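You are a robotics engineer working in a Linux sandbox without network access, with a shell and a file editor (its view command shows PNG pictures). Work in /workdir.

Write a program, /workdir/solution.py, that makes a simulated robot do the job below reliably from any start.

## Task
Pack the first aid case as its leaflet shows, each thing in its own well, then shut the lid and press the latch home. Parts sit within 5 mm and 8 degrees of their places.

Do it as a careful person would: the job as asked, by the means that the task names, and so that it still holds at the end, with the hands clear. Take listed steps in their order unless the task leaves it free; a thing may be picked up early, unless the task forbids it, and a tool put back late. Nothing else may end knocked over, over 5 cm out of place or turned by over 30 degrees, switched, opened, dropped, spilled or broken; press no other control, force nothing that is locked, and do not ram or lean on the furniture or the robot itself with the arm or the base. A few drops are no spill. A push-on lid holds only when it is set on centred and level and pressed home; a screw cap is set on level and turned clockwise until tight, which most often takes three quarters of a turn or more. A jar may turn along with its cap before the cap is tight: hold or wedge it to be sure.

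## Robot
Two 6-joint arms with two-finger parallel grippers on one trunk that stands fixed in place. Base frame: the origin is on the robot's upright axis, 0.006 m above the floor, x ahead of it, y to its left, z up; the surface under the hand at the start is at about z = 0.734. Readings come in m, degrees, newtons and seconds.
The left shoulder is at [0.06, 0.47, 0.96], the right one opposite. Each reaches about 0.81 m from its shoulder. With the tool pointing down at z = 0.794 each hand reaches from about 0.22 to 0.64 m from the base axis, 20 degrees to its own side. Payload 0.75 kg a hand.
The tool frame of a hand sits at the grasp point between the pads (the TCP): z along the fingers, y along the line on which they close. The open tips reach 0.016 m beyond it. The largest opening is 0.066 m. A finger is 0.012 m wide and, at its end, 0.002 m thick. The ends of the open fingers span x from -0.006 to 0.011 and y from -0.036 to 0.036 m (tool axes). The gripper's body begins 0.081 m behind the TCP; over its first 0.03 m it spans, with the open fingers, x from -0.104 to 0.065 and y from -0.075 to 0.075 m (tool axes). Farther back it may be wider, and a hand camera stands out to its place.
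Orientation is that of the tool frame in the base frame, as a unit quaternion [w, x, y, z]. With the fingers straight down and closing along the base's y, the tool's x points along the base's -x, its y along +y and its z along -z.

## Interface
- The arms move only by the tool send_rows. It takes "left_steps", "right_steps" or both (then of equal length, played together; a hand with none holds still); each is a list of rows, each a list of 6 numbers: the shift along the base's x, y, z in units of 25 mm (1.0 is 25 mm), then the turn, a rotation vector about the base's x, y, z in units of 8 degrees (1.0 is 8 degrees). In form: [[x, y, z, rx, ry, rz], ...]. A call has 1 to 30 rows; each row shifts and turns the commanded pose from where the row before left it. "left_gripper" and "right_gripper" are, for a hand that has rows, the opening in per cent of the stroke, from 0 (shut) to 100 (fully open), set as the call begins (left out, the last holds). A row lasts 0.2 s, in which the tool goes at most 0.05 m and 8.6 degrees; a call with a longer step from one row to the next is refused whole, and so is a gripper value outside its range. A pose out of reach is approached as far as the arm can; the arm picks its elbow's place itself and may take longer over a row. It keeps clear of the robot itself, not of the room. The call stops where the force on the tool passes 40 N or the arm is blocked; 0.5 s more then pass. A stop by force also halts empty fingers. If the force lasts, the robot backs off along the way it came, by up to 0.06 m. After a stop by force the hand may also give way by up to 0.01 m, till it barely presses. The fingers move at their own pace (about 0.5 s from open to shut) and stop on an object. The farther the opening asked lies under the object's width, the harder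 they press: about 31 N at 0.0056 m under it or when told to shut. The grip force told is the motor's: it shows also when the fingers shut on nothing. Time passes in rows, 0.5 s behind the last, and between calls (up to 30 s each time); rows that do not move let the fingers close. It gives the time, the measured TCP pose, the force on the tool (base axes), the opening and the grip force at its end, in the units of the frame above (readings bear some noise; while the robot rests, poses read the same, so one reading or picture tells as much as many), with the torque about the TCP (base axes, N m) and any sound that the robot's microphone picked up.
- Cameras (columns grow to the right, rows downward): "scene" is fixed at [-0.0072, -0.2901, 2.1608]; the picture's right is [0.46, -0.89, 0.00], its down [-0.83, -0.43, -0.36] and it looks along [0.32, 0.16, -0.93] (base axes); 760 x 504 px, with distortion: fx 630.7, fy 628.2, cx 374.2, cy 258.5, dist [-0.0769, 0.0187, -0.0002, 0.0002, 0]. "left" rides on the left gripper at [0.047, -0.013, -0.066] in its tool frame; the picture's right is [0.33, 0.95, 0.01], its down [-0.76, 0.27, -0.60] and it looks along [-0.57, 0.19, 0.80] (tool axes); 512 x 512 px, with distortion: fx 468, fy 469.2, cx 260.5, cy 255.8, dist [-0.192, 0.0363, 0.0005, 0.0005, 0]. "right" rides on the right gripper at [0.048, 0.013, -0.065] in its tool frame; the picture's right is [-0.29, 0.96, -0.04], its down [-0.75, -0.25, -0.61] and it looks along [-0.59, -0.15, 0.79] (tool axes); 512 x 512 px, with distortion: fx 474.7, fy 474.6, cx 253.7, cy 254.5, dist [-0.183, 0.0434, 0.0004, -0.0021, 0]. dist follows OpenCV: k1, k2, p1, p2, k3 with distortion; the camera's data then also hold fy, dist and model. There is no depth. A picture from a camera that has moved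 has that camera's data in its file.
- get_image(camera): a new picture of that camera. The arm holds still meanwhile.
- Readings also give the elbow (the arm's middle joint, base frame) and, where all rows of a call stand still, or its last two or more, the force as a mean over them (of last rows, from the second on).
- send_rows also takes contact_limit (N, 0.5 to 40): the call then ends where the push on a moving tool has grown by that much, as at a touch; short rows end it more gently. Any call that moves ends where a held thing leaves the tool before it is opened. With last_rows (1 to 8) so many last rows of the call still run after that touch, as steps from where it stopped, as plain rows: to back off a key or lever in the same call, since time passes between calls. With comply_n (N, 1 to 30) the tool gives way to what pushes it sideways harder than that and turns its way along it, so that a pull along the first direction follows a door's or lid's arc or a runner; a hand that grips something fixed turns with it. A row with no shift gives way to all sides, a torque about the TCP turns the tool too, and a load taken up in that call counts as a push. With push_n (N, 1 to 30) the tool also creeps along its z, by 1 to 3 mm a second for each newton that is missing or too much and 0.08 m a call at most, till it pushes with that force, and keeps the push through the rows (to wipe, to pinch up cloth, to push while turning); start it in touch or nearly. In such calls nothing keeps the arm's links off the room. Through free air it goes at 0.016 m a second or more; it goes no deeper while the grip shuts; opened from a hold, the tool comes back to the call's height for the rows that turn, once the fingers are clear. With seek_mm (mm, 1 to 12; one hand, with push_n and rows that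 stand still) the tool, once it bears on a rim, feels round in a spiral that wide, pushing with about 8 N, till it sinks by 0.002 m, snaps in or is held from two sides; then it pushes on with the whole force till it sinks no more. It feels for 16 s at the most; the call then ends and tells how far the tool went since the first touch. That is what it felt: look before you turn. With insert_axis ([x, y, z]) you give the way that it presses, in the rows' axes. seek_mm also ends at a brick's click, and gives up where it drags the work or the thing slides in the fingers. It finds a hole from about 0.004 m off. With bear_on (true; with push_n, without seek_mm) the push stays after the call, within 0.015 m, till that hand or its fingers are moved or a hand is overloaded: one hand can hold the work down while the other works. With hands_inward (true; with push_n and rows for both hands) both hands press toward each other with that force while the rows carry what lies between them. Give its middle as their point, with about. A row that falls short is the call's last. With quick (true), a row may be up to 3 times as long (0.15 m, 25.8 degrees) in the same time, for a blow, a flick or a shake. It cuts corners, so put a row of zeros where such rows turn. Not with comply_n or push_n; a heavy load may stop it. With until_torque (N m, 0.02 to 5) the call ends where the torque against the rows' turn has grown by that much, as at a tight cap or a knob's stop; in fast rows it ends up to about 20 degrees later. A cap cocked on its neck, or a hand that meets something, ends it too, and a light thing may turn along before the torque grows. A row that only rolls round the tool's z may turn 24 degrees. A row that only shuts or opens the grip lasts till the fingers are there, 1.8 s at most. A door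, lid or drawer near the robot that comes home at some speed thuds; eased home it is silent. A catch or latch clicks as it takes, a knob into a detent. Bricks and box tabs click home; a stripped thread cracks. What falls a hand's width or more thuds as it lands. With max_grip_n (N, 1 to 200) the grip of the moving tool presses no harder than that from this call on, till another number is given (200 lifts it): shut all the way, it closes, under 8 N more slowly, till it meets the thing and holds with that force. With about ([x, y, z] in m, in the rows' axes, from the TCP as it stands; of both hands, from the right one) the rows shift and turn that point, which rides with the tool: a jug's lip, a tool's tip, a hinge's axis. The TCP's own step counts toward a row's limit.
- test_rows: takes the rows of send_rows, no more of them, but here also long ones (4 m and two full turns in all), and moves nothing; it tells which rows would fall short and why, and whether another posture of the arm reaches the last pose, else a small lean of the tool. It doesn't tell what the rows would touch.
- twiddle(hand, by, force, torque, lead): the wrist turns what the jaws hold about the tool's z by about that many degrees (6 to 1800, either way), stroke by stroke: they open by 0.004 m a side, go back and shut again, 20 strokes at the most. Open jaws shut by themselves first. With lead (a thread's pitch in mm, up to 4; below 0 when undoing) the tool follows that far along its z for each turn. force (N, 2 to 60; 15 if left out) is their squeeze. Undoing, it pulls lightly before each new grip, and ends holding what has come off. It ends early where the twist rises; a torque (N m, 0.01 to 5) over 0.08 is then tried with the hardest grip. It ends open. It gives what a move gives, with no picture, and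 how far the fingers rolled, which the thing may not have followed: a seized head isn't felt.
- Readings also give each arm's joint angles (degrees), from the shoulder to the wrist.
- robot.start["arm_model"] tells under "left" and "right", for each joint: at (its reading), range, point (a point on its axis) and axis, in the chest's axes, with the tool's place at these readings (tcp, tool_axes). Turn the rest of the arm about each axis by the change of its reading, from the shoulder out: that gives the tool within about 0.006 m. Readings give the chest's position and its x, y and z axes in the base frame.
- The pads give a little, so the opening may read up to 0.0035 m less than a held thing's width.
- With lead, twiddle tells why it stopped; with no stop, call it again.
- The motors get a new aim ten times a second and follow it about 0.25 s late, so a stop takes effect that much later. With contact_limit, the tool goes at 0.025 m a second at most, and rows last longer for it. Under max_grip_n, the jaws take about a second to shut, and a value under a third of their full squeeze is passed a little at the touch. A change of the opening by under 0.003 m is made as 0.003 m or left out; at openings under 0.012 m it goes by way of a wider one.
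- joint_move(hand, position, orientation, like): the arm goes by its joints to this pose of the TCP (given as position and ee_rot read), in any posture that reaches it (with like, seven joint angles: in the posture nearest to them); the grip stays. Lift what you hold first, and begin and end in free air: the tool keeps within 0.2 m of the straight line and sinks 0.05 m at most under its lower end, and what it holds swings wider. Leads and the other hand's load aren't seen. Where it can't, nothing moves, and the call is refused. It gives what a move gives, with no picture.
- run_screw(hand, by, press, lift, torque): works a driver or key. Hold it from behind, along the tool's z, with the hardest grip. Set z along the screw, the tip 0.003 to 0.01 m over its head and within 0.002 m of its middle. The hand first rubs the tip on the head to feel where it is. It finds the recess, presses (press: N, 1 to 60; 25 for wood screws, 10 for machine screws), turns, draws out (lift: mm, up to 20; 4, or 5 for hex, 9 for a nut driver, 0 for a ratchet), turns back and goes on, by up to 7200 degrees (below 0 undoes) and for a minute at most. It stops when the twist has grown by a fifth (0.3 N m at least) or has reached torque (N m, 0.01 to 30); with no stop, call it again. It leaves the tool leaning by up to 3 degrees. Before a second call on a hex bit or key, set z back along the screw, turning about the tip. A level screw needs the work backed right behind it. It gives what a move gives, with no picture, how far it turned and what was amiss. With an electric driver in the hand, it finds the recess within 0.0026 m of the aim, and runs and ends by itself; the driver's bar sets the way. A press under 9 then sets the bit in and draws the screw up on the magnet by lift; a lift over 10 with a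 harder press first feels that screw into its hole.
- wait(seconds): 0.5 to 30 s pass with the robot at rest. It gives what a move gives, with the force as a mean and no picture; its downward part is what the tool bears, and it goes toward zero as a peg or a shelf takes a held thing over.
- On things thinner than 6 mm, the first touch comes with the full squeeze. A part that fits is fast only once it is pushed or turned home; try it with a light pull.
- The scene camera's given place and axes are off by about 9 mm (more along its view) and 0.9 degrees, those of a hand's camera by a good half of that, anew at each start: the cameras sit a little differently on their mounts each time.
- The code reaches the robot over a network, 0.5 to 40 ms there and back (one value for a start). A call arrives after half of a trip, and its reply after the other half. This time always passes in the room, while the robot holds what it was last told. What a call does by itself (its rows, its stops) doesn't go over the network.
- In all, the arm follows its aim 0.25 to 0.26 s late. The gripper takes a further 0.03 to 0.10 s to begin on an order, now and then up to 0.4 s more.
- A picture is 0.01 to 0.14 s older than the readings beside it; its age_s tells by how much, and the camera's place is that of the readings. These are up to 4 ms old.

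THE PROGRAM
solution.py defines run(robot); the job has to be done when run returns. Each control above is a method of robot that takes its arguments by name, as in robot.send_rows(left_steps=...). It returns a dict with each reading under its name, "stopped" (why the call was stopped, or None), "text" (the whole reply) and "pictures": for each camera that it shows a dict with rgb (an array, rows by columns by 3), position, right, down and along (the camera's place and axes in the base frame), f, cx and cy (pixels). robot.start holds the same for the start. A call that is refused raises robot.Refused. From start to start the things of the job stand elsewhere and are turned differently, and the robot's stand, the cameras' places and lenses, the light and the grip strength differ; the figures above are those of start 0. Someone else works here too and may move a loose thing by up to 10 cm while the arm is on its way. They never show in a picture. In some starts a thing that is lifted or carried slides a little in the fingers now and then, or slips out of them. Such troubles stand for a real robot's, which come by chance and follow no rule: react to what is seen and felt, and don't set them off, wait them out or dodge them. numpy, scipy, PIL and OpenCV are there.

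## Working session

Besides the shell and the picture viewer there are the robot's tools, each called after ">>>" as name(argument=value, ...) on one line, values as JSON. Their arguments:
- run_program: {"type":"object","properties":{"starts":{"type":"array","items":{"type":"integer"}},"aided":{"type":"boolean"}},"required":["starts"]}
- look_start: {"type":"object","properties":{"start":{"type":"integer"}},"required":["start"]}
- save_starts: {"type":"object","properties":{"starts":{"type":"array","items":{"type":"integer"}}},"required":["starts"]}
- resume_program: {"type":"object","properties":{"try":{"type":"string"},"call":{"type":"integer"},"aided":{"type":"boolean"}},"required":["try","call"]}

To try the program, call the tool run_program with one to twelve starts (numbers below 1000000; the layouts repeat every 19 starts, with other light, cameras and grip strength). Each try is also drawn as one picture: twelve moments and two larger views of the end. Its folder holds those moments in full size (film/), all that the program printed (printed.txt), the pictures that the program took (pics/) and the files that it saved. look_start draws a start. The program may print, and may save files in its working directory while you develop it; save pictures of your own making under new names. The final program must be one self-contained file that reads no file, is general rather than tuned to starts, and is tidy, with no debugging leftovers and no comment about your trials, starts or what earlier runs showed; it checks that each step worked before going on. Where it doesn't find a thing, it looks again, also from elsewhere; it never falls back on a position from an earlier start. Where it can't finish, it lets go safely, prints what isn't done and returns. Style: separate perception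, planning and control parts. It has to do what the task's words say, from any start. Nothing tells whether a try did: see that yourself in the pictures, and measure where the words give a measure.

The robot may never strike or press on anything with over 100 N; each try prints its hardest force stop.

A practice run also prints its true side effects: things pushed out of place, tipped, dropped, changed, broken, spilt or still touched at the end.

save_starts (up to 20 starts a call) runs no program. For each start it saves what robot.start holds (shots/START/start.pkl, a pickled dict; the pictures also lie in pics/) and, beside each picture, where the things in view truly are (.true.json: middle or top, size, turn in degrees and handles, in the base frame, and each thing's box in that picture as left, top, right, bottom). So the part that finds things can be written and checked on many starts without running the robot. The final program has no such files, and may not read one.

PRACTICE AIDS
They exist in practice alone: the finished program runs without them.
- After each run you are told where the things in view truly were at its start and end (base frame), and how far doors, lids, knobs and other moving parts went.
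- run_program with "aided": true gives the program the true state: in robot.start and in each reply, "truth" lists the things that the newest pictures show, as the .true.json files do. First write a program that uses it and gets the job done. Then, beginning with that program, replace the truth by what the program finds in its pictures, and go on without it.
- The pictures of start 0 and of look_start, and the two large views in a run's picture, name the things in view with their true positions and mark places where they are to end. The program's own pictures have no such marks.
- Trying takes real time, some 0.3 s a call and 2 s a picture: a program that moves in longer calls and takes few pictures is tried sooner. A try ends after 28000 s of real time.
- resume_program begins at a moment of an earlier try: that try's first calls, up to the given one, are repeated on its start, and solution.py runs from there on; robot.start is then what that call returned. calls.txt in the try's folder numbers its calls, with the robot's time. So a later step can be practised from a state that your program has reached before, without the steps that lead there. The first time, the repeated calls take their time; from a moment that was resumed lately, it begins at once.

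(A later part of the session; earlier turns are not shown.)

```bash
cd /workdir && cat src/55_tasks.py
```

```text
PICK_PLAY = 12 * MM  # how much wider than a thing the jaws open around it
CASE_SPAN = 0.13  # from the case's middle to where it bears on the table
WEDGED = 5 * MM  # a wall that keeps the jaws farther apart than this stands aslant between them
SET_DOWN, SKEWED, SLIDE, HOPELESS = 4.0, 7.0, 7.0, 30.0  # costs, against about 1 for an easy hold


@dataclass
class Move:
    """One pick and place."""
    thing: Thing
    hand: str
    grip: np.ndarray  # the tool's pose in the thing's frame
    held: np.ndarray  # the same once the jaws have squared the thing up
    width: float
    goal: object  # a seat, or a pose on the table
    cost: float
    nudged: tuple = ()  # neighbours that the fingers may push aside


def risk(cost):
    """One hard move is worse than several fairly easy ones."""
    return cost + cost ** 2 / 12


def tool_choices(kind, grasps, poses):
    """Pose number, grasp number, tool pose and awkwardness of every hold that points downward."""
    frames = poses[:, None] @ kind.symmetry
    rise, cant = (frames[..., 2, :3] @ grasps.poses[:, :3, axis].T for axis in (2, 1))
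    index = pose, twin, grasp = np.nonzero((rise < -0.15) & (np.abs(cant) < kind.cant))
    return pose, grasp, frames[pose, twin] @ grasps.poses[grasp], 10 * cant[index] ** 2 + 1 + rise[index]


class Options:
    """All ways for the hands to hold a thing at some poses; clearances are checked on demand."""

    def __init__(self, motion, obstacles, kind, grasps, hands, poses, costs, plays):
        self.motion, self.obstacles, self.kind, self.poses = motion, obstacles, kind, poses
        pose, grasp, tool, cost = tool_choices(kind, grasps, poses)
        parts = []
        for hand in hands:
            wrist = tool[:, :3, 3] - WRIST * tool[:, :3, 2]
            k = np.flatnonzero(np.linalg.norm(wrist - SHOULDER[hand], axis=1) < 0.605)
            q, raised = solve_joints(hand, tool[k]), solve_joints(hand, shift(z=0.045) @ tool[k])
            glance = np.arccos(-tool[k, 2, :3] @ motion.world.mount(hand)[:3, 2])
            total = (np.maximum(motion.strain(hand, q), motion.strain(hand, raised)) + 0.8 * glance ** 2
                     + cost[k] + costs[pose[k]] + grasps.costs[grasp[k]] / 2)
            good = np.isfinite(total) & (np.abs(raised - q).max(1) < 40 * DEG)
            parts.append((k[good], np.full(good.sum(), HANDS.index(hand)), q[good], total[good]))
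        k, self.hand, self.q, self.cost = (np.concatenate(column) for column in zip(*parts))
        self.pose, self.tool, self.width = pose[k], tool[k], grasps.widths[grasp[k]]
        self.hold, self.holds = 2 * grasp[k] + self.hand, 2 * len(grasps.poses)
        self.opening = np.minimum(self.width + plays[self.pose], STROKE)
        self.checked = np.zeros(len(k), bool)

    def check(self, ranking, count=300):
        """Add the cost of clearance to the best-ranked options that lack it."""
        waiting = np.flatnonzero(~self.checked & np.isfinite(ranking))
        picks = waiting[np.argsort(ranking[waiting])[:count + self.checked.sum() // 4]]
        for hand, opening in set(zip(self.hand[picks], self.opening[picks])):
            part = picks[(self.hand[picks] == hand) & (self.opening[picks] == opening)]
            body = Body(self.motion.world, HANDS[hand], opening)
            self.cost[part] += tightness(self.obstacles.clearance(body, self.q[part]))
        self.checked[picks] = True

    def straddle(self, among, pose):
        """Strike off those of these options whose open fingers would come down on the thing at a pose."""
        tips = np.reshape([finger_points(side, STROKE, np.arange(-40, 17, 8)) for side in (-1, 1)], (-1, 3))
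        tips, blocks = carry(inverse(pose) @ self.tool[among], tips), self.kind.shape.blocks
        gap = block_distance(tips[:, :, None] - blocks[:, :3], blocks[:, 3:]).min((1, 2), initial=1)
        self.cost[among] += np.where(gap > 5 * MM, 0, np.inf)

    def usable(self, k):
        """Is there a way out with the thing? If not, the option is struck off."""
        world = self.motion.world
        load = carry(inverse(self.tool[k]) @ self.poses[self.pose[k]], thin_out(self.kind.shape.skin, 150) * world.scale)
        if self.motion.way_out(Body(world, HANDS[self.hand[k]], self.width[k], load), self.obstacles, self.tool[k]) is None:
            self.cost[k] = np.inf
        return np.isfinite(self.cost[k])

    def cheapest(self, among=True):
        for _ in range(60):
            ranking = np.where(among, self.cost, np.inf)
            if not np.isfinite(ranking).any():
                break
            k = ranking.argmin()
            if not self.checked[k]:
                self.check(ranking)
            elif self.usable(k):
                return k
        return None

    def chain(self, starts, goals):
        """First pick, first place and cost of the cheapest moves from one of the starts to a goal."""
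        for _ in range(80):
            table = np.full((len(self.poses), self.holds), np.inf)
            np.minimum.at(table, (self.pose, self.hold), self.cost)
            come, come_holding = self._spread(table, starts)
            go, go_holding = self._spread(table, goals)
            picking = come[self.pose] + self.cost + go_holding[self.hold]
            placing = come_holding[self.hold] + self.cost + go[self.pose]
            ranking = np.minimum(picking, placing)
            if not np.isfinite(ranking).any():
                break
            if not self.checked[ranking < ranking.min() + 1e-6].all():
                self.check(ranking)
                continue
            pick = np.where(starts[self.pose], picking, np.inf).argmin()
            place = np.where((self.hold == self.hold[pick]) & ~starts[self.pose], placing, np.inf).argmin()
            if self.usable(pick) and self.usable(place):
                return pick, place, picking[pick]
        return None

    @staticmethod
    def _spread(table, ends):
        """Least cost between the ends and each pose, and between them and each hold."""
        poses = np.where(ends, 0, np.inf)
        for _ in range(3):
            holds = (poses[:, None] + table).min(0)
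            poses = np.minimum(poses, (holds + table).min(1) + SET_DOWN)
        return poses, (poses[:, None] + table).min(0)


class PackingPlanner:
    """Decides which hand takes which thing how, and where it puts it."""

    def __init__(self, world, motion):
        self.world, self.motion = world, motion

    def options(self, kind, obstacles, poses, costs=0.0, plays=PICK_PLAY):
        grasps = Grasps(scaled(kind.grasps.poses, self.world.scale), kind.grasps.widths * self.world.scale, kind.grasps.costs)
        blank = np.zeros(len(poses))
        return Options(self.motion, obstacles, kind, grasps, HANDS, np.array(poses), costs + blank, plays + blank)

    def releases(self, goal):
        """The poses at which a thing may be let go for a goal, with their costs and plays."""
        if not isinstance(goal, Seat):
            poses = goal.reshape(-1, 4, 4)
            return poses, np.zeros(len(poses)), np.full(len(poses), PICK_PLAY)
        poses, costs = goal.releases()
        return self.world.holder_pose(goal) @ scaled(poses, self.world.scale), costs, np.full(len(costs), goal.kind.release)

    def spots(self, thing, obstacles, rests, margin=0.012):
        """Free poses for a thing on the table, within reach of either hand or of both."""
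        world, kind = self.world, thing.kind
        grid = np.mgrid[-0.31:0.2:0.015, -0.55:0.5:0.015, 0:1].reshape(3, -1).T
        places = carry(shift(z=world.table) @ world.desk, grid)
        low, high = (obstacles.room(places + height * Z) for height in (0.02, 0.11))
        low = np.minimum(low, DESK[0] + grid[:, 0] + 0.01) - np.sort(kind.shape.half)[1]
        free = np.where(low > margin, np.minimum(low, 0.06) / 0.06 + np.minimum(high, 0.12) / 0.24, -np.inf)
        spans = [np.linalg.norm((places - SHOULDER[hand])[:, :2], axis=1) for hand in HANDS]
        left, right = (np.maximum(np.abs(span - 0.42) - 0.12, 0) ** 2 / 0.12 ** 2 for span in spans)
        chosen = []
        for stretch, count in ((left + right, 5), (left + 0.04 * right, 2), (right + 0.04 * left, 2)):
            for _ in range(count):
                chosen.append(places[np.argmax(free - stretch)])
                free[np.linalg.norm(places - chosen[-1], axis=1) < 0.05] = -np.inf
        poses = []
        for rest in rests:
            turns = [0] if kind.round and rest[2, 2] > 0.5 else range(0, 360 if kind is TRAY else 180, 30)
            poses += [shift(*place) @ turn(2, a * DEG) @ scaled(rest, world.scale) for place in chosen for a in turns]
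        points = world.points(thing, np.array(poses), 40)
        on_desk = np.all(np.abs(carry(inverse(world.desk), points)[..., :2]) < DESK - 0.015, (1, 2))
        return np.array(poses)[on_desk & (obstacles.room(points).min(1) > margin)]

    def skews(self, thing):
        """Poses into which the closing jaws would turn a thing that they can't meet squarely."""
        kind, here = thing.kind, self.world.pose(thing)
        upright, top = abs(here[2, 2]) > 0.7, shift(z=kind.shape.half[2] - 0.01)
        if kind is TRAY or (kind.round and upright):
            return []
        return [shift(*here[:3, 3]) @ turn(2, spin * DEG) @ scaled(here, 0) @ top @ turn(1, lean * DEG) @ inverse(top)
                for spin in (0, -25, 25) for lean in (0, -22, 22)[:1 + 2 * upright]][1:]

    def _move(self, thing, skews, stops, goals, seat=None, nudged=()):
        """The first move of the best chain, by way of any stops, to one of the goals."""
        poses, costs, plays = goals
        here = self.world.pose(thing)
        role = np.repeat(range(4), (1, len(skews), len(stops), len(poses)))
        options = self.options(thing.kind, Obstacles.around(self.world, [thing, *nudged]), [here, *skews, *stops, *poses],
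                               np.r_[np.where(role == 1, SKEWED, 0)[role < 3], costs],
                               np.r_[np.where(role == 1, STROKE, PICK_PLAY)[role < 3], plays])
        options.straddle(role[options.pose] == 1, here)
        found = options.chain(role < 2, role == 3)
        if found is None:
            return None
        pick, place, cost = found
        start, end = options.pose[[pick, place]]
        return Move(thing, HANDS[options.hand[pick]], *inverse(options.poses[[0, start]]) @ options.tool[pick],
                    options.width[pick], seat if seat and role[end] == 3 else options.poses[end], cost, nudged)

    def towards(self, thing, seat, nudged=()):
        """The next move that brings a thing nearer to its seat, or None."""
        move = self._move(thing, [], [], self.releases(seat), seat, nudged)
        for rests, enough in ((thing.kind.rests[:1], 12), (thing.kind.rests, HOPELESS))[:2 - thing.kind.soft]:
            if move and move.cost < enough:
                break
            stops = self.spots(thing, Obstacles.around(self.world, [thing]), rests)
            move = self._move(thing, self.skews(thing), stops, self.releases(seat), seat, nudged) or move
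        return move

    def aside(self, thing, reserved):
        """A move of a thing to a spot away from the reserved shapes, where it can be taken up again."""
        obstacles = Obstacles.around(self.world, [thing], extra=reserved)
        poses = self.spots(thing, obstacles, thing.kind.rests[:1], 0.033)
        if not len(poses):
            return None
        later, costs = self.options(thing.kind, obstacles, poses), np.full(len(poses), np.inf)
        later.check(later.cost + self.motion.random.uniform(0, 3, len(later.cost)), 3000)
        far = int(self.world.pose(self.world.first(CASE))[1, 3] > 0)
        np.minimum.at(costs, later.pose[later.checked], (later.cost + (later.hand == far))[later.checked])
        return self._move(thing, self.skews(thing), [], (poses, costs, np.full(len(poses), PICK_PLAY)))

    def pairs(self):
        """The empty seats of the leaflet's first unfinished step, each with the things that fit it."""
        world = self.world
        step = next(step for step in STEPS if not all(world.filled(seat) for seat in step))
        return {seat: [thing for thing in world.all(seat.kind) if not thing.seat] for seat in step if not world.filled(seat)}

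    def packing_move(self):
        for seat, things in self.pairs().items():
            moves = [move for thing in things if (move := self.towards(thing, seat))]
            if moves:
                return min(moves, key=lambda move: move.cost)
        return None

    def freeing_move(self):
        """A move that frees a hemmed-in thing from its neighbour, or None."""
        world = self.world
        for seat, things in self.pairs().items():
            for thing in things:
                gaps = {other: np.linalg.norm(world.points(thing)[:, None] - world.points(other), axis=-1).min()
                        for other in world.loose() if other is not thing}
                near = sorted(gaps, key=gaps.get)[:3]
                for count, other in enumerate(near, 1):
                    move = self.towards(thing, seat, near[:count])
                    if move:
                        reserved = [(HAND, world.pose(thing) @ move.grip, 1)]
                        move = self.aside(other, reserved) or (move if gaps[other] < 0.02 else None)
                    if move:
                        return move
        return None

    def centring_move(self, thing):
        """If a thing lies too far from the middle of its well: how to take it by its ends, in its holder's frame."""
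        world, seat, kind = self.world, thing.seat, thing.kind
        here, ideal = world.pose(thing), world.seat_pose(seat)
        places = (ideal, world.within(CASE, TRAY_SEAT.pose @ seat.pose)) if seat.ends else ()  # the tray has play too
        if all(np.linalg.norm((here - place)[:2, 3]) < 4 * MM and twist(kind, here, place) < 6 * DEG for place in places):
            return None
        tilts = np.arange(-55, 56, 5) * DEG
        tips = shift(*np.array(seat.foot[:2]) * MM, (seat.ends + 5 * np.abs(np.sin(tilts))) * MM) @ turn(1, tilts) @ DOWN
        holds, width = scaled(inverse(seat.pose) @ tips, world.scale) @ shift(*-TIP), 2 * kind.shape.half[2] * world.scale
        grasps = Grasps(holds, np.full(len(holds), width), 4 * np.abs(tilts))
        options = Options(self.motion, Obstacles.around(world, [thing, thing.holder]), kind, grasps, HANDS, *self.releases(ideal))
        if (k := options.cheapest()) is None:
            return None
        tools = np.array([shift(*(here - ideal)[:2, 3]) @ options.tool[k], options.tool[k]])
        return Move(thing.holder, HANDS[options.hand[k]], *inverse(world.pose(thing.holder)) @ tools,
                    width, seat, options.cost[k])

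    def placing(self, thing, width, goal):
        """Where to let go of a held thing, given how it sits in the hand; None if it can't be done."""
        grasp = Grasps(inverse(self.world.in_hand(thing))[None], np.array([width]), np.zeros(1))
        options = Options(self.motion, Obstacles.around(self.world), thing.kind, grasp, [thing.holder], *self.releases(goal))
        k = options.cheapest()
        return None if k is None else options.tool[k] @ self.world.in_hand(thing)


class CasePlanner:
    """Decides whether the case should be slid to where its wells and the things are easier to reach."""

    def __init__(self, world, packing, closing):
        self.world, self.packing, self.closing = world, packing, closing
        self.wrists, self.facing = {}, None

    def _wrists(self, seat):
        """Places of the wrist in the case's frame from which a seat can be filled, with their costs."""
        if seat not in self.wrists:
            world, grasps = self.world, seat.kind.grasps
            grasps = Grasps(scaled(grasps.poses, world.scale), grasps.widths * world.scale, grasps.costs)
            poses, costs, _ = self.packing.releases(seat)
            placed = [(CASE.shape, world.within(CASE, np.eye(4)))] + world.covers()
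            placed += [(other.kind.shape, world.seat_pose(other)) for other in SEATS[:SEATS.index(seat)]]
            obstacles = Obstacles([(shape, pose, world.scale) for shape, pose in placed])
            _, grasp, tool, _ = tool_choices(seat.kind, grasps, np.array(seat.kind.rests[:1]))
            picking = np.full(len(grasps.poses), np.inf)
            np.minimum.at(picking, grasp, (np.arccos(np.minimum(-tool[:, 2, 2], 1)) / (45 * DEG)) ** 4)
            pose, grasp, tool, cost = tool_choices(seat.kind, grasps, poses)
            cost = cost + costs[pose] + grasps.costs[grasp] + picking[grasp]
            some = np.argsort(cost + self.packing.motion.random.uniform(0, 25, len(cost)))[:7000]
            tool, cost, widths = tool[some], cost[some], grasps.widths[grasp[some]]
            for width in np.unique(widths):
                body = Body(world, "left", width + seat.kind.release, limbs=False)
                cost[widths == width] += tightness(obstacles.clearance(body, tool[widths == width, None]))
            order = np.argsort(cost)[:np.isfinite(cost).sum()]
            wrists = (inverse(placed[0][1]) @ tool[order] @ shift(z=-WRIST))[:, :3, 3]
            keep = np.unique(np.round(wrists / 0.02), axis=0, return_index=True)[1]
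            self.wrists[seat] = wrists[keep], cost[order][keep]
        return self.wrists[seat]

    @staticmethod
    def _reaching_costs(hand, poses, wrists, costs):
        """With the case at each of the poses, the cost of the best place for the wrist that is in reach."""
        span = np.linalg.norm(carry(poses, wrists) + 0.03 * Z - SHOULDER[hand], axis=-1)
        return (costs + np.exp(np.minimum(span - 0.588, 0.1) / 0.008)).min(1, initial=HOPELESS)

    def _placing_costs(self, thing, seat, poses):
        """Roughly what it would cost to fill a seat with the case at each of the poses."""
        best = np.full(len(poses), HOPELESS)
        for hand in HANDS:
            fetch = np.linalg.norm((self.world.pose(thing)[:3, 3] - SHOULDER[hand])[:2])
            best = np.minimum(best, self._reaching_costs(hand, poses, *self._wrists(seat))
                              + SET_DOWN * np.clip((fetch - 0.62) / 0.1, 0, 1))
        return best

    def _closing_costs(self, poses):
        """Roughly what it would cost to hold the lid down and press the latch."""
        ways = unit(self.packing.motion.random.normal(size=(400, 3)))

        def touching(hand, point, push):
            good = ways[(ways @ push > 0.4) & (ways[:, 2] < 0)]
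            return self._reaching_costs(hand, poses, point - (WRIST + TIP[2]) * good, 6 * (1 - good @ unit(push - 0.5 * Z)))

        return np.min([touching(hand, 0.09 * Z - 0.13 * Y, Y) + touching(other_hand(hand), 0.12 * Z, -Z) for hand in HANDS], 0)

    def _picking_costs(self, thing, gone, bulk, shifts):
        """What it would cost to take up a thing after each of the case's shifts."""
        world, skews = self.world, self.packing.skews(thing)
        options = self.packing.options(thing.kind, Obstacles.around(world, gone), [world.pose(thing), *skews],
                                       np.r_[0, [SKEWED] * len(skews)])
        options.check(options.cost, 1500)
        order = np.argsort(options.cost)
        order = order[options.checked[order] & np.isfinite(options.cost[order])]
        order = order[np.sort(np.unique(np.round(options.q[order] / (15 * DEG)), axis=0, return_index=True)[1])]
        best = np.full(len(shifts), HOPELESS)
        for k in np.r_[order[:20], thin_out(order[20:], 40)]:
            hand, worse = HANDS[options.hand[k]], best > options.cost[k] + 0.5
            gap = bulk.clearance(Body(world, hand, options.opening[k]),
                                 inverse(shifts[worse, None]) @ link_frames(hand, options.q[k]))
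            best[worse] = np.minimum(best[worse], options.cost[k] + tightness(gap - 4 * MM))
        return best

    def _shapes(self):
        world = self.world
        return [(shape, pose, world.scale) for shape, pose in [(CASE_BULK, world.within(CASE, np.eye(4)))] + world.covers()]

    def _ways(self):
        """Slides that keep the case on the table and off the walls, with their costs; the first is none."""
        world, here = self.world, self.world.within(CASE, np.eye(4))
        self.facing = heading(here[:3, 0]) if self.facing is None else self.facing
        dx, dy, spin = np.c_[np.zeros(3), np.mgrid[-0.22:0.09:0.02, -0.24:0.25:0.02, -24:25:12].reshape(3, -1)]
        spin = np.r_[0, wrap(self.facing + spin[1:] * DEG - heading(here[:3, 0]))]
        steps = np.c_[np.c_[dx, dy, 0 * dx] @ here[:3, :3], 0 * dx, 0 * dx, spin]
        ways = here @ to_pose(np.linspace(0, 1, 7)[:, None] * steps[:, None]) @ inverse(here)
        outline = np.vstack([carry(pose, thin_out(shape.skin, 60) * scale) for shape, pose, scale in self._shapes()])
        fixed = Obstacles.around(world, world.things)
        holds = self.packing.options(CASE, Obstacles.around(world, world.loose()), [here])
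        holds.check(holds.cost, 3000)
        wrists, shoulders = (holds.tool @ shift(z=-WRIST))[:, :3, 3], np.array(list(SHOULDER.values()))[holds.hand]
        free = [k for k, way in enumerate(ways) if np.linalg.norm(steps[k]) > 0.015
                and np.any(np.isfinite(holds.cost) & (self._prying(steps[k], holds) < 1)
                           & (np.linalg.norm(carry(way[-1], wrists) - shoulders, axis=1) < 0.595))
                and fixed.room(carry(way[2::2], outline)).min() > 0.025
                and carry(inverse(world.desk) @ way[-1], outline[:60])[:, 0].min() > 0.02 - DESK[0]]
        return ways[[0] + free], np.r_[0, (SLIDE + 15 * np.hypot(dx, dy) + 0.06 * np.abs(spin) / DEG)[free]]

    def _estimates(self, ways, urgent):
        """Roughly what packing would cost after each slide, and which things must first make room."""
        world, blocking, helps = self.world, {}, not urgent or LID in urgent
        bulk, goals = Obstacles(self._shapes()), ways[:, -1] @ world.within(CASE, np.eye(4))
        total = risk(self._closing_costs(goals) / 2)
        gone = [thing for thing in world.things if thing.kind is CASE or thing.seat]
        for seat in (seat for seat in SEATS if not world.filled(seat)):
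            thing = next(thing for thing in world.all(seat.kind) if thing not in gone)
            gone.append(thing)
            points = world.points(thing, most=30)
            gaps = np.array([bulk.distances(carry(inverse(way), points)).min((1, 2)) for way in ways])
            picking = self._picking_costs(thing, gone + world.all(seat.kind), bulk, ways[:, -1])
            picking[(gaps < np.minimum(gaps[:, :1] - 3 * MM, [0.012] * 6 + [0.03])).any(1)] = np.inf
            clearing = picking[0] + SET_DOWN if picking[0] < HOPELESS else np.inf
            blocking[thing], picking = picking > clearing, np.minimum(picking, clearing)
            placing = self._placing_costs(thing, seat, goals)
            total = total + risk(np.minimum(picking + placing, np.maximum(picking, HOPELESS)))
            helps = helps | ((seat in urgent) & (np.maximum(picking, placing) < HOPELESS))
        return np.where(helps, total, np.inf), blocking

    def _rehearse(self, way, blockers, urgent, limit):
        """The cost of all work that is left, planned in full, and the moves that make the slide."""
        world, case, moves = self.world, self.world.first(CASE), []
        reserved = [(shape, step @ pose, scale) for shape, pose, scale in self._shapes() for step in way[2::2]]
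        for thing in blockers + [case] * (not np.allclose(way[-1], np.eye(4))):
            moves.append(self._slide(case, way[::3] @ world.pose(case)) if thing is case else self.packing.aside(thing, reserved))
            if not moves[-1]:
                return np.inf, []
            world.put(thing, moves[-1].goal, np.zeros(6))
        closing = self.closing.cost()
        if (closing == np.inf) if LID in urgent else (urgent and not self.packing.packing_move()):
            return np.inf, []
        total = sum(risk(move.cost) for move in moves) + risk(min(closing, HOPELESS / 2))
        for seat in SEATS:
            if total < limit and not world.filled(seat):
                alike = [thing for thing in world.all(seat.kind) if not thing.seat]
                move = next(filter(None, (self.packing.towards(thing, seat, alike) for thing in alike)), None)
                thing, total = (move.thing, total + risk(move.cost)) if move else (alike[0], total + risk(HOPELESS))
                world.put(thing, world.seat_pose(seat), np.zeros(6), world.first(seat.holder))
                thing.seat = seat
        return total, moves

    def moves(self, urgent=()):
        """Moves that clear the way and slide the case; none if it is best left where it is.

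        One of the urgent seats, or the lid if that is named, must be within reach afterwards.
        """
        ways, efforts = self._ways()
        estimates, blocking = self._estimates(ways, urgent)
        corners = carry(ways[:, -1] @ self.world.within(CASE, np.eye(4)), np.array([0.13 * X, -0.13 * X]))
        least, best = np.inf, []
        for attempt in range(25):
            k = (estimates + efforts).argmin()
            if estimates[k] == np.inf or (attempt >= 6 and least < estimates[k] + 10 * attempt):
                break
            with self.world.supposing():
                blockers = [thing for thing in blocking if blocking[thing][k]]
                cost, moves = self._rehearse(ways[k], blockers, urgent, least - efforts[k])
            if cost + efforts[k] < least:
                least, best = cost + efforts[k], moves
            similar = np.linalg.norm(corners - corners[k], axis=-1).max(1) < 0.035 + 0.02 * (cost == np.inf)
            estimates[1:][similar[1:]] = estimates[k] = np.inf
        return best

    def _prying(self, step, holds):
        """How hard the case's friction twists the jaws in each of the holds; at 1 they are about to give."""
        lever = CASE_SPAN ** 2 * step[5] - np.cross(carry(inverse(holds.poses[0]), holds.tool[:, :3, 3]), step[:3])[:, 2]
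        weight = 1 + np.mean([self.world.filled(seat) for seat in SEATS])
        strength = np.where(holds.width > WEDGED, 0.045, 0.095)
        return weight * np.abs(lever) / np.linalg.norm([*step[:2], CASE_SPAN * step[5]]) / strength

    def _slide(self, case, poses):
        """The hold by which one hand can slide the case through the poses."""
        options = self.packing.options(CASE, Obstacles.around(self.world), poses)
        options.check(np.where(options.pose == 0, options.cost, np.inf), 2000)
        options.obstacles = Obstacles.around(self.world, [thing for thing in self.world.things if thing is case or thing.seat])
        options.check(np.where(np.isin(options.hold, options.hold[(options.pose == 0) & np.isfinite(options.cost)]),
                               0, np.inf), 4000)
        table = np.full((len(poses), options.holds), np.inf)
        table[options.pose, options.hold] = options.cost
        prying = self._prying(to_step(inverse(poses[0]) @ poses[-1]), options)
        ranking = np.where((options.pose == 0) & (prying < 1.05), table.max(0)[options.hold] + 2 * prying ** 2, np.inf)
        if not np.isfinite(ranking).any():
            return None
        k = ranking.argmin()
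        grip = inverse(poses[0]) @ options.tool[k]
        return Move(case, HANDS[options.hand[k]], grip, grip, options.width[k], poses[-1], ranking[k])
```

```bash
cd /workdir && cat src/35_world.py; cat dev/harness.py | head -150
```

```text
@dataclass(eq=False)
class Thing:
    kind: Kind
    slot: slice  # its six numbers in the world's state
    holder: object = None  # None on the table, else a hand or another thing
    anchor: np.ndarray = None  # pose in the holder, before the state's correction
    seat: Seat = None  # set once it is packed
    astray: bool = False  # it has to be looked for


@dataclass
class Stance:
    """What an arm reads: joint angles, the way each joint last moved, the gripper's opening."""
    q: np.ndarray
    sense: np.ndarray
    opening: float


@dataclass
class View:
    hand: str
    picture: Picture
    stances: dict
    classes: np.ndarray = None

    def cells(self, points):
        """Column and row in `classes` of points in the camera's frame."""
        cells = np.clip(self.picture.project(points) / 2 + 0.5, 0, self.picture.size // 2 - 1).astype(int)
        return cells[..., 0], cells[..., 1]


ARM_DOUBT = np.r_[np.array([1.5, 0.8, 0.8, 3.2, 1.5, 3.2]) * DEG,  # zero error of each joint
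                  np.array([0.05, 0.05, 0.07, 0.15, 0.08, 0.15]) * DEG,  # its play
                  np.array([0.05, 0.05, 0.07, 0.12, 0.12, 0.15]) * DEG,  # its error of the moment
                  [4 * MM] * 3, [0.4 * DEG] * 3]  # the camera on its mount
ZERO, PLAY, DRIFT, MOUNT = ({hand: slice(24 * h + 6 * k, 24 * h + 6 * k + 6) for h, hand in enumerate(HANDS)}
                            for k in range(4))
HEIGHT, SCALE = 48, 49


def doubt(x, y, z, about_x, about_y, about_z):
    return np.array([x * MM, y * MM, z * MM, about_x * DEG, about_y * DEG, about_z * DEG])


def read_tool(reply, hand):
    pose = shift(*reply[f"{hand}_position"])
    pose[:3, :3] = Rotation.from_quat(np.roll(reply[f"{hand}_ee_rot"], -1)).as_matrix()
    return pose


def read_camera(picture):
    pose = shift(*picture["position"])
    pose[:3, :3] = Rotation.from_matrix(np.array([picture[k] for k in ("right", "down", "along")]).T).as_matrix()
    return pose


def read_joints(reply, hand):
    """From the tool's pose, which is read more finely than the angles are."""
    return solve_joints(hand, read_tool(reply, hand))


class World:
    """A Kalman filter over the errors of arms and cameras, the table and the poses of all things."""

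    def __init__(self, start):
        self.mounts = {hand: inverse(read_tool(start, hand)) @ read_camera(start["pictures"][hand]) for hand in HANDS}
        self.stances = {hand: Stance(read_joints(start, hand), np.zeros(6), start[f"{hand}_width"]) for hand in HANDS}
        self.lenses = {hand: Picture(start["pictures"][hand]) for hand in HANDS}
        for hand, lens in self.lenses.items():
            border = cv2.erode(lens.valid.astype(np.uint8), np.ones((41, 41)), borderValue=0)
            lens.valid = (border > 0) & ~lens.fingers(self.mounts[hand], STROKE, 20)
        self.state = np.r_[np.zeros(48), 0.738, 0.98]
        self.covariance = np.diag(np.r_[ARM_DOUBT, ARM_DOUBT, 0.012, 0.04] ** 2)
        self.things = []
        self.lid, self.latch = 110 * DEG, 70 * DEG
        self.desk = shift(0.57, 0.02) @ turn(2, 4 * DEG)  # the middle of the table, at first with its walls as near as may be
        self.leaflet = None  # shape and pose
        self.ghosts = []  # shapes and poses of what may still be where it was
        self.squeezed = set()  # the kinds of things that the jaws have dented
        self.unknown = 0.3  # how tall the things on the table may be that are not found yet

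    @property
    def table(self):
        return self.state[HEIGHT]

    @property
    def scale(self):
        return self.state[SCALE]

    def all(self, kind):
        return [thing for thing in self.things if thing.kind is kind]

    def first(self, kind):
        return next(iter(self.all(kind)), None)

    def looks(self, kind):
        return kind.dented if kind in self.squeezed else kind.shape

    def zero(self, hand):
        return self.state[ZERO[hand]]

    def joints(self, hand, state=None, stances=None):
        state, stance = self.state if state is None else state, (stances or self.stances)[hand]
        return stance.q + state[..., ZERO[hand]] - stance.sense * state[..., PLAY[hand]] + state[..., DRIFT[hand]]

    def tool(self, hand, state=None, stances=None):
        return tool_pose(hand, self.joints(hand, state, stances))

    def mount(self, hand, state=None):
        return self.mounts[hand] @ to_pose((self.state if state is None else state)[..., MOUNT[hand]])

    def camera(self, view, state=None):
        return self.tool(view.hand, state, view.stances) @ self.mount(view.hand, state)

    def pose(self, thing, state=None, stances=None):
        state = self.state if state is None else state
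        frame, stretch = self._holder_frame(thing.holder, state, stances)
        place = shift(*np.moveaxis(thing.anchor[:3, 3] * stretch, -1, 0))
        return frame @ place @ to_pose(state[..., thing.slot]) @ scaled(thing.anchor, 0)

    def _holder_frame(self, holder, state, stances):
        """The holder's pose, and how an offset from it grows with the size of the things."""
        growth = state[..., SCALE, None] - 1
        if holder is None:
            return shift(z=state[..., HEIGHT]), 1 + growth * Z
        if holder in HANDS:
            return self.tool(holder, state, stances), 1 + 0 * growth
        return self.pose(holder, state, stances), 1 + growth

    def within(self, kind, pose):
        """A pose in the model of the case or the tray, taken to the base frame."""
        return self.pose(self.first(kind)) @ scaled(pose, self.scale)

    def holder_pose(self, seat):
        """The pose of the seat's holder, once that is packed itself."""
        if seat.holder is TRAY and not self.filled(TRAY_SEAT):
            return self.within(CASE, TRAY_SEAT.pose)
        return self.pose(self.first(seat.holder))

    def seat_pose(self, seat):
        return self.holder_pose(seat) @ scaled(seat.pose, self.scale)

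    def filled(self, seat):
        return any(thing.seat is seat for thing in self.things)

    def loose(self):
        return [thing for thing in self.things if thing.kind is not CASE and not thing.seat]

    def contents(self, holder):
        direct = [thing for thing in self.things if thing.holder is holder]
        return direct + [inner for thing in direct for inner in self.contents(thing)]

    def load(self, hand):
        return next((thing for thing in self.things if thing.holder == hand), None)

    def in_hand(self, thing):
        return inverse(self.tool(thing.holder)) @ self.pose(thing)

    def points(self, thing, pose=None, most=150):
        return carry(self.pose(thing) if pose is None else pose, thin_out(thing.kind.shape.skin, most) * self.scale)

    def covers(self):
        """Shape and pose of the lid and of the latch."""
        if not self.first(CASE):
            return []
        return [(LID, self.within(CASE, lid_pose(self.lid))), (LATCH.shape, self.within(CASE, latch_pose(self.lid, self.latch)))]

    def solids(self, camera, without=(), stances=None):
        """All that can hide a thing from a camera, as shapes with poses in it, in model units."""
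        stances = stances or self.stances
        placed = [(thing.kind.shape, self.pose(thing, None, stances)) for thing in self.things if thing not in without]
        placed += [(hand_shape(stances[hand].opening, self.scale), self.tool(hand, None, stances)) for hand in HANDS]
        placed += [] if self.first(LATCH) else self.covers()[1:]
        return [(shape, scaled(inverse(camera) @ pose, 1 / self.scale)) for shape, pose in placed]

    def add(self, kind, pose, spread, holder=None):
        count = len(self.state)
        thing = Thing(kind, slice(count, count + 6))
        self.state, self.covariance = np.pad(self.state, (0, 6)), np.pad(self.covariance, (0, 6))
        self.things.append(thing)
        self.put(thing, pose, spread, holder)
        return thing

    @contextmanager
    def supposing(self):
        """Whatever is added, moved or learnt inside this block is forgotten after it."""
        before = self.state.copy(), self.covariance.copy(), list(self.things), self.lid, self.latch
        fields = [dict(vars(thing)) for thing in self.things]
        try:
            yield
        finally:
            self.state, self.covariance, self.things, self.lid, self.latch = before
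            for thing, values in zip(self.things, fields):
                vars(thing).update(values)

    def uncertainty(self, quantity):
        """The covariance of something that depends on the state."""
        values = quantity(self.state + 1e-5 * np.eye(len(self.state) + 1)[:, 1:])
        slope = (values[1:] - values[0]) / 1e-5
        return slope.T @ self.covariance @ slope

    def missing(self):
        kinds = [CASE] + [seat.kind for seat in SEATS]
        for thing in self.things:
            kinds.remove(thing.kind)
        return kinds

    def put(self, thing, pose, spread, holder=None):
        """Believe afresh that the thing is at this pose; `spread` is along the holder's axes."""
        frame, stretch = self._holder_frame(holder, self.state, None)
        thing.holder, thing.anchor = holder, inverse(frame) @ pose
        thing.anchor[:3, 3] /= stretch
        self._fade(thing.slot, 0.0, np.zeros(6))
        self.loosen(thing, spread)

    def loosen(self, thing, spread):
        """Allow that the thing has moved; one that is held turns about the pads."""
        root = np.diag(spread)
        if thing.holder in HANDS:
            root[:3, 3:] = np.cross(root[3:, 3:], thing.anchor[:3, 3] - PAD).T
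        self.covariance[thing.slot, thing.slot] += root @ root.T

    def _fade(self, slot, kept, spread):
        self.state[slot] *= kept
        self.covariance[slot] *= kept
        self.covariance[:, slot] *= kept
        self.covariance[slot, slot] += np.diag((1 - kept ** 2) * spread ** 2)

    def move(self, hand, q, opening):
        """Take in new readings of an arm."""
        before = self.stances[hand]
        change = q - before.q
        self.stances = {**self.stances, hand: Stance(q, np.clip(before.sense + change / (0.2 * DEG), -1, 1), opening)}
        self.forget_drift(hand, np.exp(-np.linalg.norm(change) / (25 * DEG)))

    def forget_drift(self, hand, kept=0.0):
        self._fade(DRIFT[hand], kept, ARM_DOUBT[12:18])

    def seen_from(self, view, thing, state=None):
        """The thing's pose in the camera, in the units of its model."""
        state = self.state if state is None else state
        return scaled(inverse(self.camera(view, state)) @ self.pose(thing, state, view.stances), 1 / state[..., SCALE])

    def _linearise(self, view, thing, about, state):
        nudged = state + 1e-5 * np.eye(len(state) + 1)[:, 1:]
        steps = to_step(inverse(about) @ self.seen_from(view, thing, nudged))
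        return steps[0], (steps[1:] - steps[0]).T / 1e-5

    def match(self, view, thing):
        """Fit the thing's model to the picture, within what is believed of its pose."""
        believed = self.seen_from(view, thing)
        slope = self._linearise(view, thing, believed, self.state)[1]
        spread = np.linalg.cholesky(slope @ self.covariance @ slope.T + model_doubt(thing, believed))
        camera = self.camera(view)
        return fit_pose(view.picture, self.looks(thing.kind), believed, spread,
                        self.solids(camera, [thing], view.stances), camera[2, :3])

    def absorb(self, view, thing, match):
        """Correct the state by a match."""
        damping = np.linalg.inv(np.eye(6) + match.normal @ model_doubt(thing, match.about))
        normal, pull, state = damping @ match.normal, damping @ match.pull, self.state
        for _ in range(3):
            step, slope = self._linearise(view, thing, match.about, state)
            lever = self.covariance @ slope.T
            gain = lever @ np.linalg.inv(np.eye(6) + normal @ slope @ lever)
            state = self.state + gain @ (pull - normal @ (step + slope @ (self.state - state)))
        shrink = gain @ normal @ lever.T
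        self.state, self.covariance = state, self.covariance - (shrink + shrink.T) / 2


def model_doubt(thing, pose):
    """How far a fit at this pose in a camera may err.

    A squeezed roll seems nearer or farther than it is, and seen end on it hardly tells how it leans.
    """
    covariance = np.diag(doubt(0.25, 0.25, 0.25, 0.08, 0.08, 0.08) ** 2)
    if thing.kind.soft and thing.holder in HANDS:
        eye = inverse(pose)[:3, 3]
        for error in (np.r_[0.05 * eye, 0, 0, 0], np.r_[0, 0, 0, 8 * DEG * np.cross(Z, unit(eye))]):
            covariance += np.outer(error, error)
        covariance += np.diag(doubt(6, 6, 0, 8, 8, 0) ** 2) * np.exp(-(np.hypot(*eye[:2]) / 0.024) ** 2)
    return covariance


import io,traceback
from collections import Counter
class Pk(pickle.Pickler):
    def persistent_id(s,o):
        if isinstance(o,Kind): return ('k',o.name)
        if isinstance(o,Seat): return ('s',SEATS.index(o))
        if isinstance(o,type) and globals().get(o.__name__) is o: return ('c',o.__name__)
        if isinstance(o,Recorder): return ('r',0)
        if isinstance(o,type) and o.__name__=='Refused': return ('c','Setback')
class Up(pickle.Unpickler):
    def persistent_load(s,p): return {'k':{**KINDS,'latch':LATCH},'s':SEATS,'c':globals(),'r':[getattr(s,'robot',None)]}[p[0]][p[1]]
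def dumps(o): f=io.BytesIO(); Pk(f).dump(o); return f.getvalue()
def loads(b,robot=None): u=Up(io.BytesIO(b)); u.robot=robot; return u.load()
def snap(w):
    L=w.lenses; w.lenses=None; b=dumps(w); w.lenses=L; return b
class G: flags=[]; moves=999; log=None; r=None; job=None; pic=0
def log(*a):
    if G.log: print(f'[{G.r.n}]',*a,file=G.log,flush=True)
def mm(v): return ' '.join(f'{x*1e3:.1f}' for x in v)
def dg(v): return ' '.join(f'{x/DEG:.1f}' for x in v)
def st6(T): s=to_step(T); return f'({mm(s[:3])} | {dg(s[3:])})'
def short(k): return {'small':k.name[6:10],'first':'case','lift ':'tray','plast':'reel','red b':'pot'}.get(k.name[:5],k.name[:5].strip())
def hook(cls,name):
    def deco(f):
        old=getattr(cls,name); setattr(cls,name,lambda s,*a,**k:f(old,s,*a,**k))
    return deco
def install():
    @hook(Eyes,'take')
    def _(old,s,hand):
        v=old(s,hand); G.r.note('view',dict(n=G.r.n,world=snap(s.world),gain=v.picture.gain.copy(),tag=sys._getframe(2).f_code.co_name)); log('PIC',hand[0],*[f.name for f in traceback.extract_stack()[:-2] if ('70_' in f.filename or '80_' in f.filename) and f.name!='look_at'][-2:]); return v
    @hook(Eyes,'examine')
    def _(old,s,v,t,*a):
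        m=old(s,v,t,*a)
        if m and sys._getframe(2).f_code.co_name not in('_try','suppose','mark') and sys._getframe(3).f_code.co_name!='suppose' and (t.holder or t.kind is CASE or m.score<.3 or m.surprise>4 or t is getattr(G,'thing',0)): log(f'   {short(t.kind)} sc {m.score:.2f} col {m.colour:.2f} sh {m.share:.2f} n {m.count} sur {m.surprise:.1f}')
        return m
    @hook(Eyes,'suppose')
    def _(old,s,V,t,p,sp):
        r=old(s,V,t,p,sp); log(f'   suppose {len(V)} {r[0]:.2f}',mm((r[1]-p)[:3,3]),dg([twist(t.kind,r[1],p)])); return r
    @hook(Arm,'follow')
    def _(old,s,legs,*a,**k):
        q0=s.world.stances[s.hand].q; T0=s.world.tool(s.hand)
        try: old(s,legs,*a,**k)
        finally:
            T=tool_pose(s.hand,legs[-1][-1]); W=s.world.tool(s.hand); who=sys._getframe(3).f_code.co_name
            if sys._getframe(2).f_code.co_name=='bear': who='bear'+'CLICK'*s.heard('click')
            if who not in('look_at','park'): log(' move',s.hand[0],who,'by',mm(T[:3,3]-T0[:3,3]),'miss',mm(W[:3,3]-T[:3,3]),'|',dg(to_step(W@inverse(T))[3:]),'F',np.round(s.reply[s.hand+'_force']),'w',s.reply[s.hand+'_width'],s.reply['stopped'] or '',s.reply.get('sound') or '')
            G.r.note('follow',dict(h=s.hand,who=who,q0=q0,goal=legs[-1][-1],got=s.world.joints(s.hand),lead=s.lead))
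    @hook(Arm,'grip')
    def _(old,s,o,*a,**k):
        r=old(s,o,*a,**k); log(f' grip {s.hand[0]} {o*1e3:.1f} -> {r*1e3:.1f}',s.reply[s.hand+'_gripper_force'],s.reply.get('sound') or ''); return r
    @hook(Packer,'inspect_load')
    def _(old,s,h,*a):
        t=s.world.load(h); b=s.world.in_hand(t); r=old(s,h,*a); log(' load shift',st6(shift(*-PAD)@s.world.in_hand(t)@inverse(b)@shift(*PAD))); return r
    @hook(Packer,'witness')
    def _(old,s,h,seat,*a):
        w=s.world; t=w.load(h); f=lambda:inverse(w.holder_pose(seat))@w.pose(t); b=f(); r=old(s,h,seat,*a); log(' witness shift',mm(f()[:3,3]-b[:3,3]),'|',dg(to_step(f()@inverse(b))[3:])); return r
    @hook(Packer,'let_go')
    def _(old,s,m,seat):
        w=s.world
        if seat: H=inverse(w.holder_pose(seat)); log(' release at',mm((H@w.pose(m.thing)-H@w.seat_pose(seat))[:3,3]),dg([twist(m.thing.kind,w.pose(m.thing),w.seat_pose(seat))]),'tilt',dg([np.arccos(-w.tool(m.hand)[2,2])]))
        return old(s,m,seat)
    def carry(old,s,m0,*a):
        import copy; m=copy.copy(m0); m.thing=a[0] if a else m.thing
        G.moves-=1
        if G.moves<0: raise StopIteration
        w=s.world; checkpoint(); G.thing=m.thing; txt=f'{short(m.thing.kind)} {m.hand[0]} {"seat" if isinstance(m.goal,Seat) else "spot"} c{m.cost:.0f}'; log('MOVE',txt,'grip',st6(m.grip),'cpu',round(time.process_time())); n=G.r.n
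        try: old(s,m0,*a)
        finally:
            if isinstance(m.goal,Seat) and m.thing in w.things: H=inverse(w.holder_pose(m.goal)); txt+=' ['+mm((H@w.pose(m.thing)-H@w.seat_pose(m.goal))[:3,3])+' / '+dg([twist(m.thing.kind,w.pose(m.thing),w.seat_pose(m.goal))])+']'
            if isinstance(m.goal,Seat) and G.r.truth: t=true_offsets(G.r.truth,[m.goal],start_no())[0]; txt+=' TRUE '+t; G.flags+=[t]*('!' in t)
            log('DONE',txt,repr(sys.exc_info()[1] or ''))
    hook(Packer,'carry_out')(carry); hook(Packer,'centre')(carry)
def checkpoint():
    os.makedirs('ck',exist_ok=True); import zlib; open(f'ck/{G.r.n}.pkl','wb').write(zlib.compress(dumps(G.job),1))
def load_job(d,n,robot=None):
    import zlib; return loads(zlib.decompress(open(f'/workdir/runs/{d}/ck/{n}.pkl','rb').read()),robot)
def begin(robot,resume=None):
    G.r=Recorder(robot); G.log=open('log.txt','w'); install()
    if resume: G.job=load_job(*resume,G.r); G.r.n=resume[1]; refresh(G.job)
    else: G.job=Job(G.r)
    return G.job
World.ghosts=[]; World.squeezed=set()
def views_of(d,want=None):
    """(call number, world before the view was used, view, reply)"""
    for n,kw,o in records(d):
        if n=='get_image': last=o; h=kw['camera']
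        elif n=='note' and kw=='view' and (want is None or o['n'] in want):
            w=loads(o['world']); p=Picture(last['pictures'][h]); p.hide_fingers(w.mount(h),w.stances[h].opening); p.gain=o['gain']; v=View(h,p,w.stances,classify(p)); v.tag=o['tag']; yield o['n'],w,v,last
            if want is not None and o['n']>=max(want): return
def survey_report(w,s):
    """errors of found things against the truth, after removing the best rigid plane motion"""
    T=[(KINDS[t['name']],item_pose(t,s)) for t in truths(s) if t['name'] in KINDS]; P=[]
    for t in w.things:
        c=[p for k,p in T if k is t.kind]
        if c: P.append((t,w.pose(t),min(c,key=lambda p:np.linalg.norm((p-w.pose(t))[:2,3]))))
    if not P: return 'nothing'
    d=np.array([(a-b)[:3,3] for t,a,b in P]); m=np.median(d,0)
    out=f'n {len(w.things)} scale {w.scale-SC[s%19]:+.3f} med {mm(m)} '
    for (t,a,b),e in zip(P,d-m):
        if np.linalg.norm(e)>.005 or twist(t.kind,a,b)>3*DEG: out+=f'{short(t.kind)} {np.linalg.norm(e)*1e3:.0f}/{twist(t.kind,a,b)/DEG:.0f} '
    return out+' missing '+','.join(short(k) for k in w.missing())
def start_no(): return int(os.getcwd().split('start')[-1])
def refresh(job):
    """give an old checkpoint the parts that the code has gained since"""
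    w=job.world; w.ghosts=getattr(w,'ghosts',[])
    if not hasattr(job,'closer'):
        C=ClosingPlanner(w,job.hands.motion); job.survey.finder=Finder(w,job.survey.eyes); job.case_planner=CasePlanner(w,job.planner,C)
        job.closer=Closer(w,job.hands,job.survey.eyes,job.survey.finder,C); job.arranged=any(t.seat for t in w.things); job.closed=False
    if not hasattr(job.packer,'widths'):
        job.packer.widths=dict.fromkeys(HANDS,.03)
        for h,a in job.hands.arms.items():
            q=job.world.stances[h].q; old=tool_pose(h,q-np.array([0,.18,.04,.6,.3,0])*DEG*weight_torques(h,q)+np.array([.16,1.08,.3,.14,.18,.17])*DEG*a.lead); new=a._command(q,a.lead); a.command=a.command@inverse(old)@new; a.learning=1.
    job.arrangements=getattr(job,'arrangements',2*(not getattr(job,'arranged',0)))
    for a in job.hands.arms.values(): a.gripped=getattr(a,'gripped',None); a.arms=job.hands.arms
    job.moves_made=getattr(job,'moves_made',0); job.centred=getattr(job,'centred',False)
def cached_case_moves(job,key):
    f=f'/workdir/tmp/casemoves_{key}.pkl'; w=job.world
    if not os.path.exists(f): ms=job.case_planner.moves(); open(f,'wb').write(dumps([(w.things.index(m.thing),m) for m in ms]))
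    ms=loads(open(f,'rb').read())
    for i,m in ms: m.thing=w.things[i]
    return [m for i,m in ms]

def dev_run(robot,resume=None,patience=8,moves=999):
    if isinstance(resume,list): resume=[r for r in resume if r[0].endswith('start%d'%start_no())][0]
    job=begin(robot,resume); out=[]; G.moves=moves
    try:
        while patience>0:
            try: job.work(); out.append('DONE'); break
            except Setback as e:
                patience-=e.gravity; where=[f.name for f in traceback.extract_tb(e.__traceback__) if 'src' in f.filename][2:]
                log('SETBACK',e,where); checkpoint(); out.append(f'{G.r.n}:{str(e)[:50]}@{where[-2:]}')
    except Exception as e: out.append(repr(e)[:100]); log(traceback.format_exc())
    checkpoint(); log('END'); print(' | '.join(out+G.flags),G.r.n,round(time.process_time()))

def true_offsets(truth,seats,s):
    """true offset of the things from their seats, in the holder's axes"""
    out=[]; sc=SC[s%19]
    for seat in seats:
        hs=[t for t in truth if t['name']==seat.holder.name]; ts=[t for t in truth if t['name']==seat.kind.name]
        if not hs or not ts: out.append(short(seat.kind)+'?'); continue
        h=hs[0]; H=shift(h['centre'][0],h['centre'][1],h['foot_top_z'][0])@turn(2,h['yaw']*DEG)
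        if seat.holder is CASE: H=H@shift(0,-3*MM*sc,2.5*MM*sc)
        mid=(scaled(seat.pose,sc)@np.r_[seat.kind.shape.middle*sc,1])[:3]
        t=min(ts,key=lambda t:np.linalg.norm(carry(inverse(H),np.array([t['centre']]))[0]-mid)); e=carry(inverse(H),np.array([t['centre']]))[0]-mid
        if 'corners' in t:
            c=np.array(t['corners']); a=unit(max([c[1]-c[0]+c[2]-c[3],c[2]-c[1]+c[3]-c[0]],key=np.linalg.norm)); ang=np.arccos(min(1,abs(a@(H@seat.pose)[:3,2])))/DEG*(seat.kind is SHORT_BANDAGE)
        else:
            ang=t.get('tilt',0); ang=min(ang,180-ang)
            if not seat.kind.round: ang=np.hypot(ang,(t['yaw']-h['yaw']+90)%180-90)
        out.append(f'{short(seat.kind)} {e[0]*1e3:.1f},{e[1]*1e3:.1f},{e[2]*1e3:.1f}/{ang:.1f}'+'!'*bool(np.linalg.norm(e)>4.5*MM or ang>6.5))
```

```bash
cd /workdir && for d in runs/0[2-6]*; do [ -f $d/log.txt ] && awk -v d=$(basename $d) '/MOVE/{n++; m=$3" "$4" "$5; if(!f)f=$1} /SETBACK/{ if ($0 ~ /left the|slip|leaves|inspect_load/) print d, "first", f, "move", n, m, substr($0,1,150)} END{}' $d/log.txt; done | cut -c1-220 | head -70
```

```text
030_start190 first [95] move 2 anti r spot [127] SETBACK stopped in row 6 (right hand): the held thing left the tool; the commanded pose is now the measured one ['carry_out', 'place', 'withdraw
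030_start190 first [95] move 2 anti r spot [128] SETBACK the small antiseptic bottle is not where it should be ['inspect_load']
030_start191 first [79] move 12 short l seat [392] SETBACK the short crepe bandage is not where it should be ['carry_out', 'place', 'inspect_load']
030_start193 first [70] move 15 short l seat [436] SETBACK the short crepe bandage is not where it should be ['carry_out', 'place', 'inspect_load']
030_start195 first [64] move 15 short l spot [424] SETBACK the short crepe bandage is not where it should be ['carry_out', 'place', 'inspect_load']
030_start195 first [64] move 16 short l spot [447] SETBACK the short crepe bandage is not where it should be ['carry_out', 'place', 'inspect_load']
034_start192 first [101] move 9 yello r seat [318] SETBACK stopped in row 4 (right hand): the held thing left the tool; the commanded pose is now the measured one ['carry_out', 'place', 'withdraw
034_start195 first [67] move 16 short l seat [537] SETBACK the short crepe bandage is not where it should be ['carry_out', 'place', 'lower', 'inspect_load']
034_start196 first [70] move 11 long l seat [369] SETBACK the long crepe bandage is not where it should be ['carry_out', 'place', 'measure_load', 'inspect_load']
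034_start198 first [90] move 13 short r seat [488] SETBACK the short crepe bandage is not where it should be ['place', 'measure_load', 'inspect_load']
042_start198 first [578] move 1 short r seat [591] SETBACK stopped in row 5 (right hand): the held thing left the tool; the commanded pose is now the measured one ['carry_out', 'place', 'withdraw
043_start199 first [76] move 31 short r seat [777] SETBACK stopped in row 6 (right hand): the held thing left the tool; the commanded pose is now the measured one ['carry_out', 'place', 'withdraw
043_start200 first [68] move 2 short l spot [101] SETBACK stopped in row 1 (left hand): the held thing left the tool; the commanded pose is now the measured one ['carry_out', 'pick', 'seize', 'g
043_start201 first [109] move 13 short l seat [497] SETBACK stopped in row 1 (left hand): the held thing left the tool; the commanded pose is now the measured one ['carry_out', 'pick', 'seize', 'g
043_start202 first [107] move 17 short r seat [572] SETBACK stopped in row 1 (right hand): the held thing left the tool; the commanded pose is now the measured one ['carry_out', 'pick', 'seize', '
043_start204 first [71] move 16 short r seat [575] SETBACK stopped in row 1 (right hand): the held thing left the tool; the commanded pose is now the measured one ['carry_out', 'pick', 'seize', '
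044_start213 first [106] move 4 sali l spot [184] SETBACK stopped in row 4 (left hand): the held thing left the tool; the commanded pose is now the measured one ['carry_out', 'place', 'withdraw'
045_start226 first [67] move 16 anti l seat [520] SETBACK stopped in row 9 (left hand): the held thing left the tool; the commanded pose is now the measured one ['carry_out', 'place', 'go', 'fol
045_start226 first [67] move 16 anti l seat [521] SETBACK the small antiseptic bottle is not where it should be ['inspect_load']
048_start1011 first [64] move 5 white r seat [165] SETBACK stopped in row 5 (right hand): the held thing left the tool; the commanded pose is now the measured one ['carry_out', 'place', 'go', 'fo
048_start1011 first [64] move 5 white r seat [166] SETBACK the white dressing carton is not where it should be ['inspect_load']
060_start3814 first [105] move 5 yello l seat [223] SETBACK stopped in row 4 (left hand): the held thing left the tool; the commanded pose is now the measured one ['carry_out', 'place', 'withdraw'
060_start3816 first [69] move 5 purpl r seat [184] SETBACK stopped in row 15 (right hand): the held thing left the tool; the commanded pose is now the measured one ['carry_out', 'place', 'go', 'f
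060_start3816 first [69] move 5 purpl r seat [185] SETBACK the purple lozenge carton is not where it should be ['inspect_load']
060_start3816 first [69] move 6 pot l seat [210] SETBACK stopped in row 6 (left hand): the held thing left the tool; the commanded pose is now the measured one ['carry_out', 'place', 'go', 'fol
060_start3816 first [69] move 6 pot l seat [211] SETBACK the red balm pot is not where it should be ['inspect_load']
```

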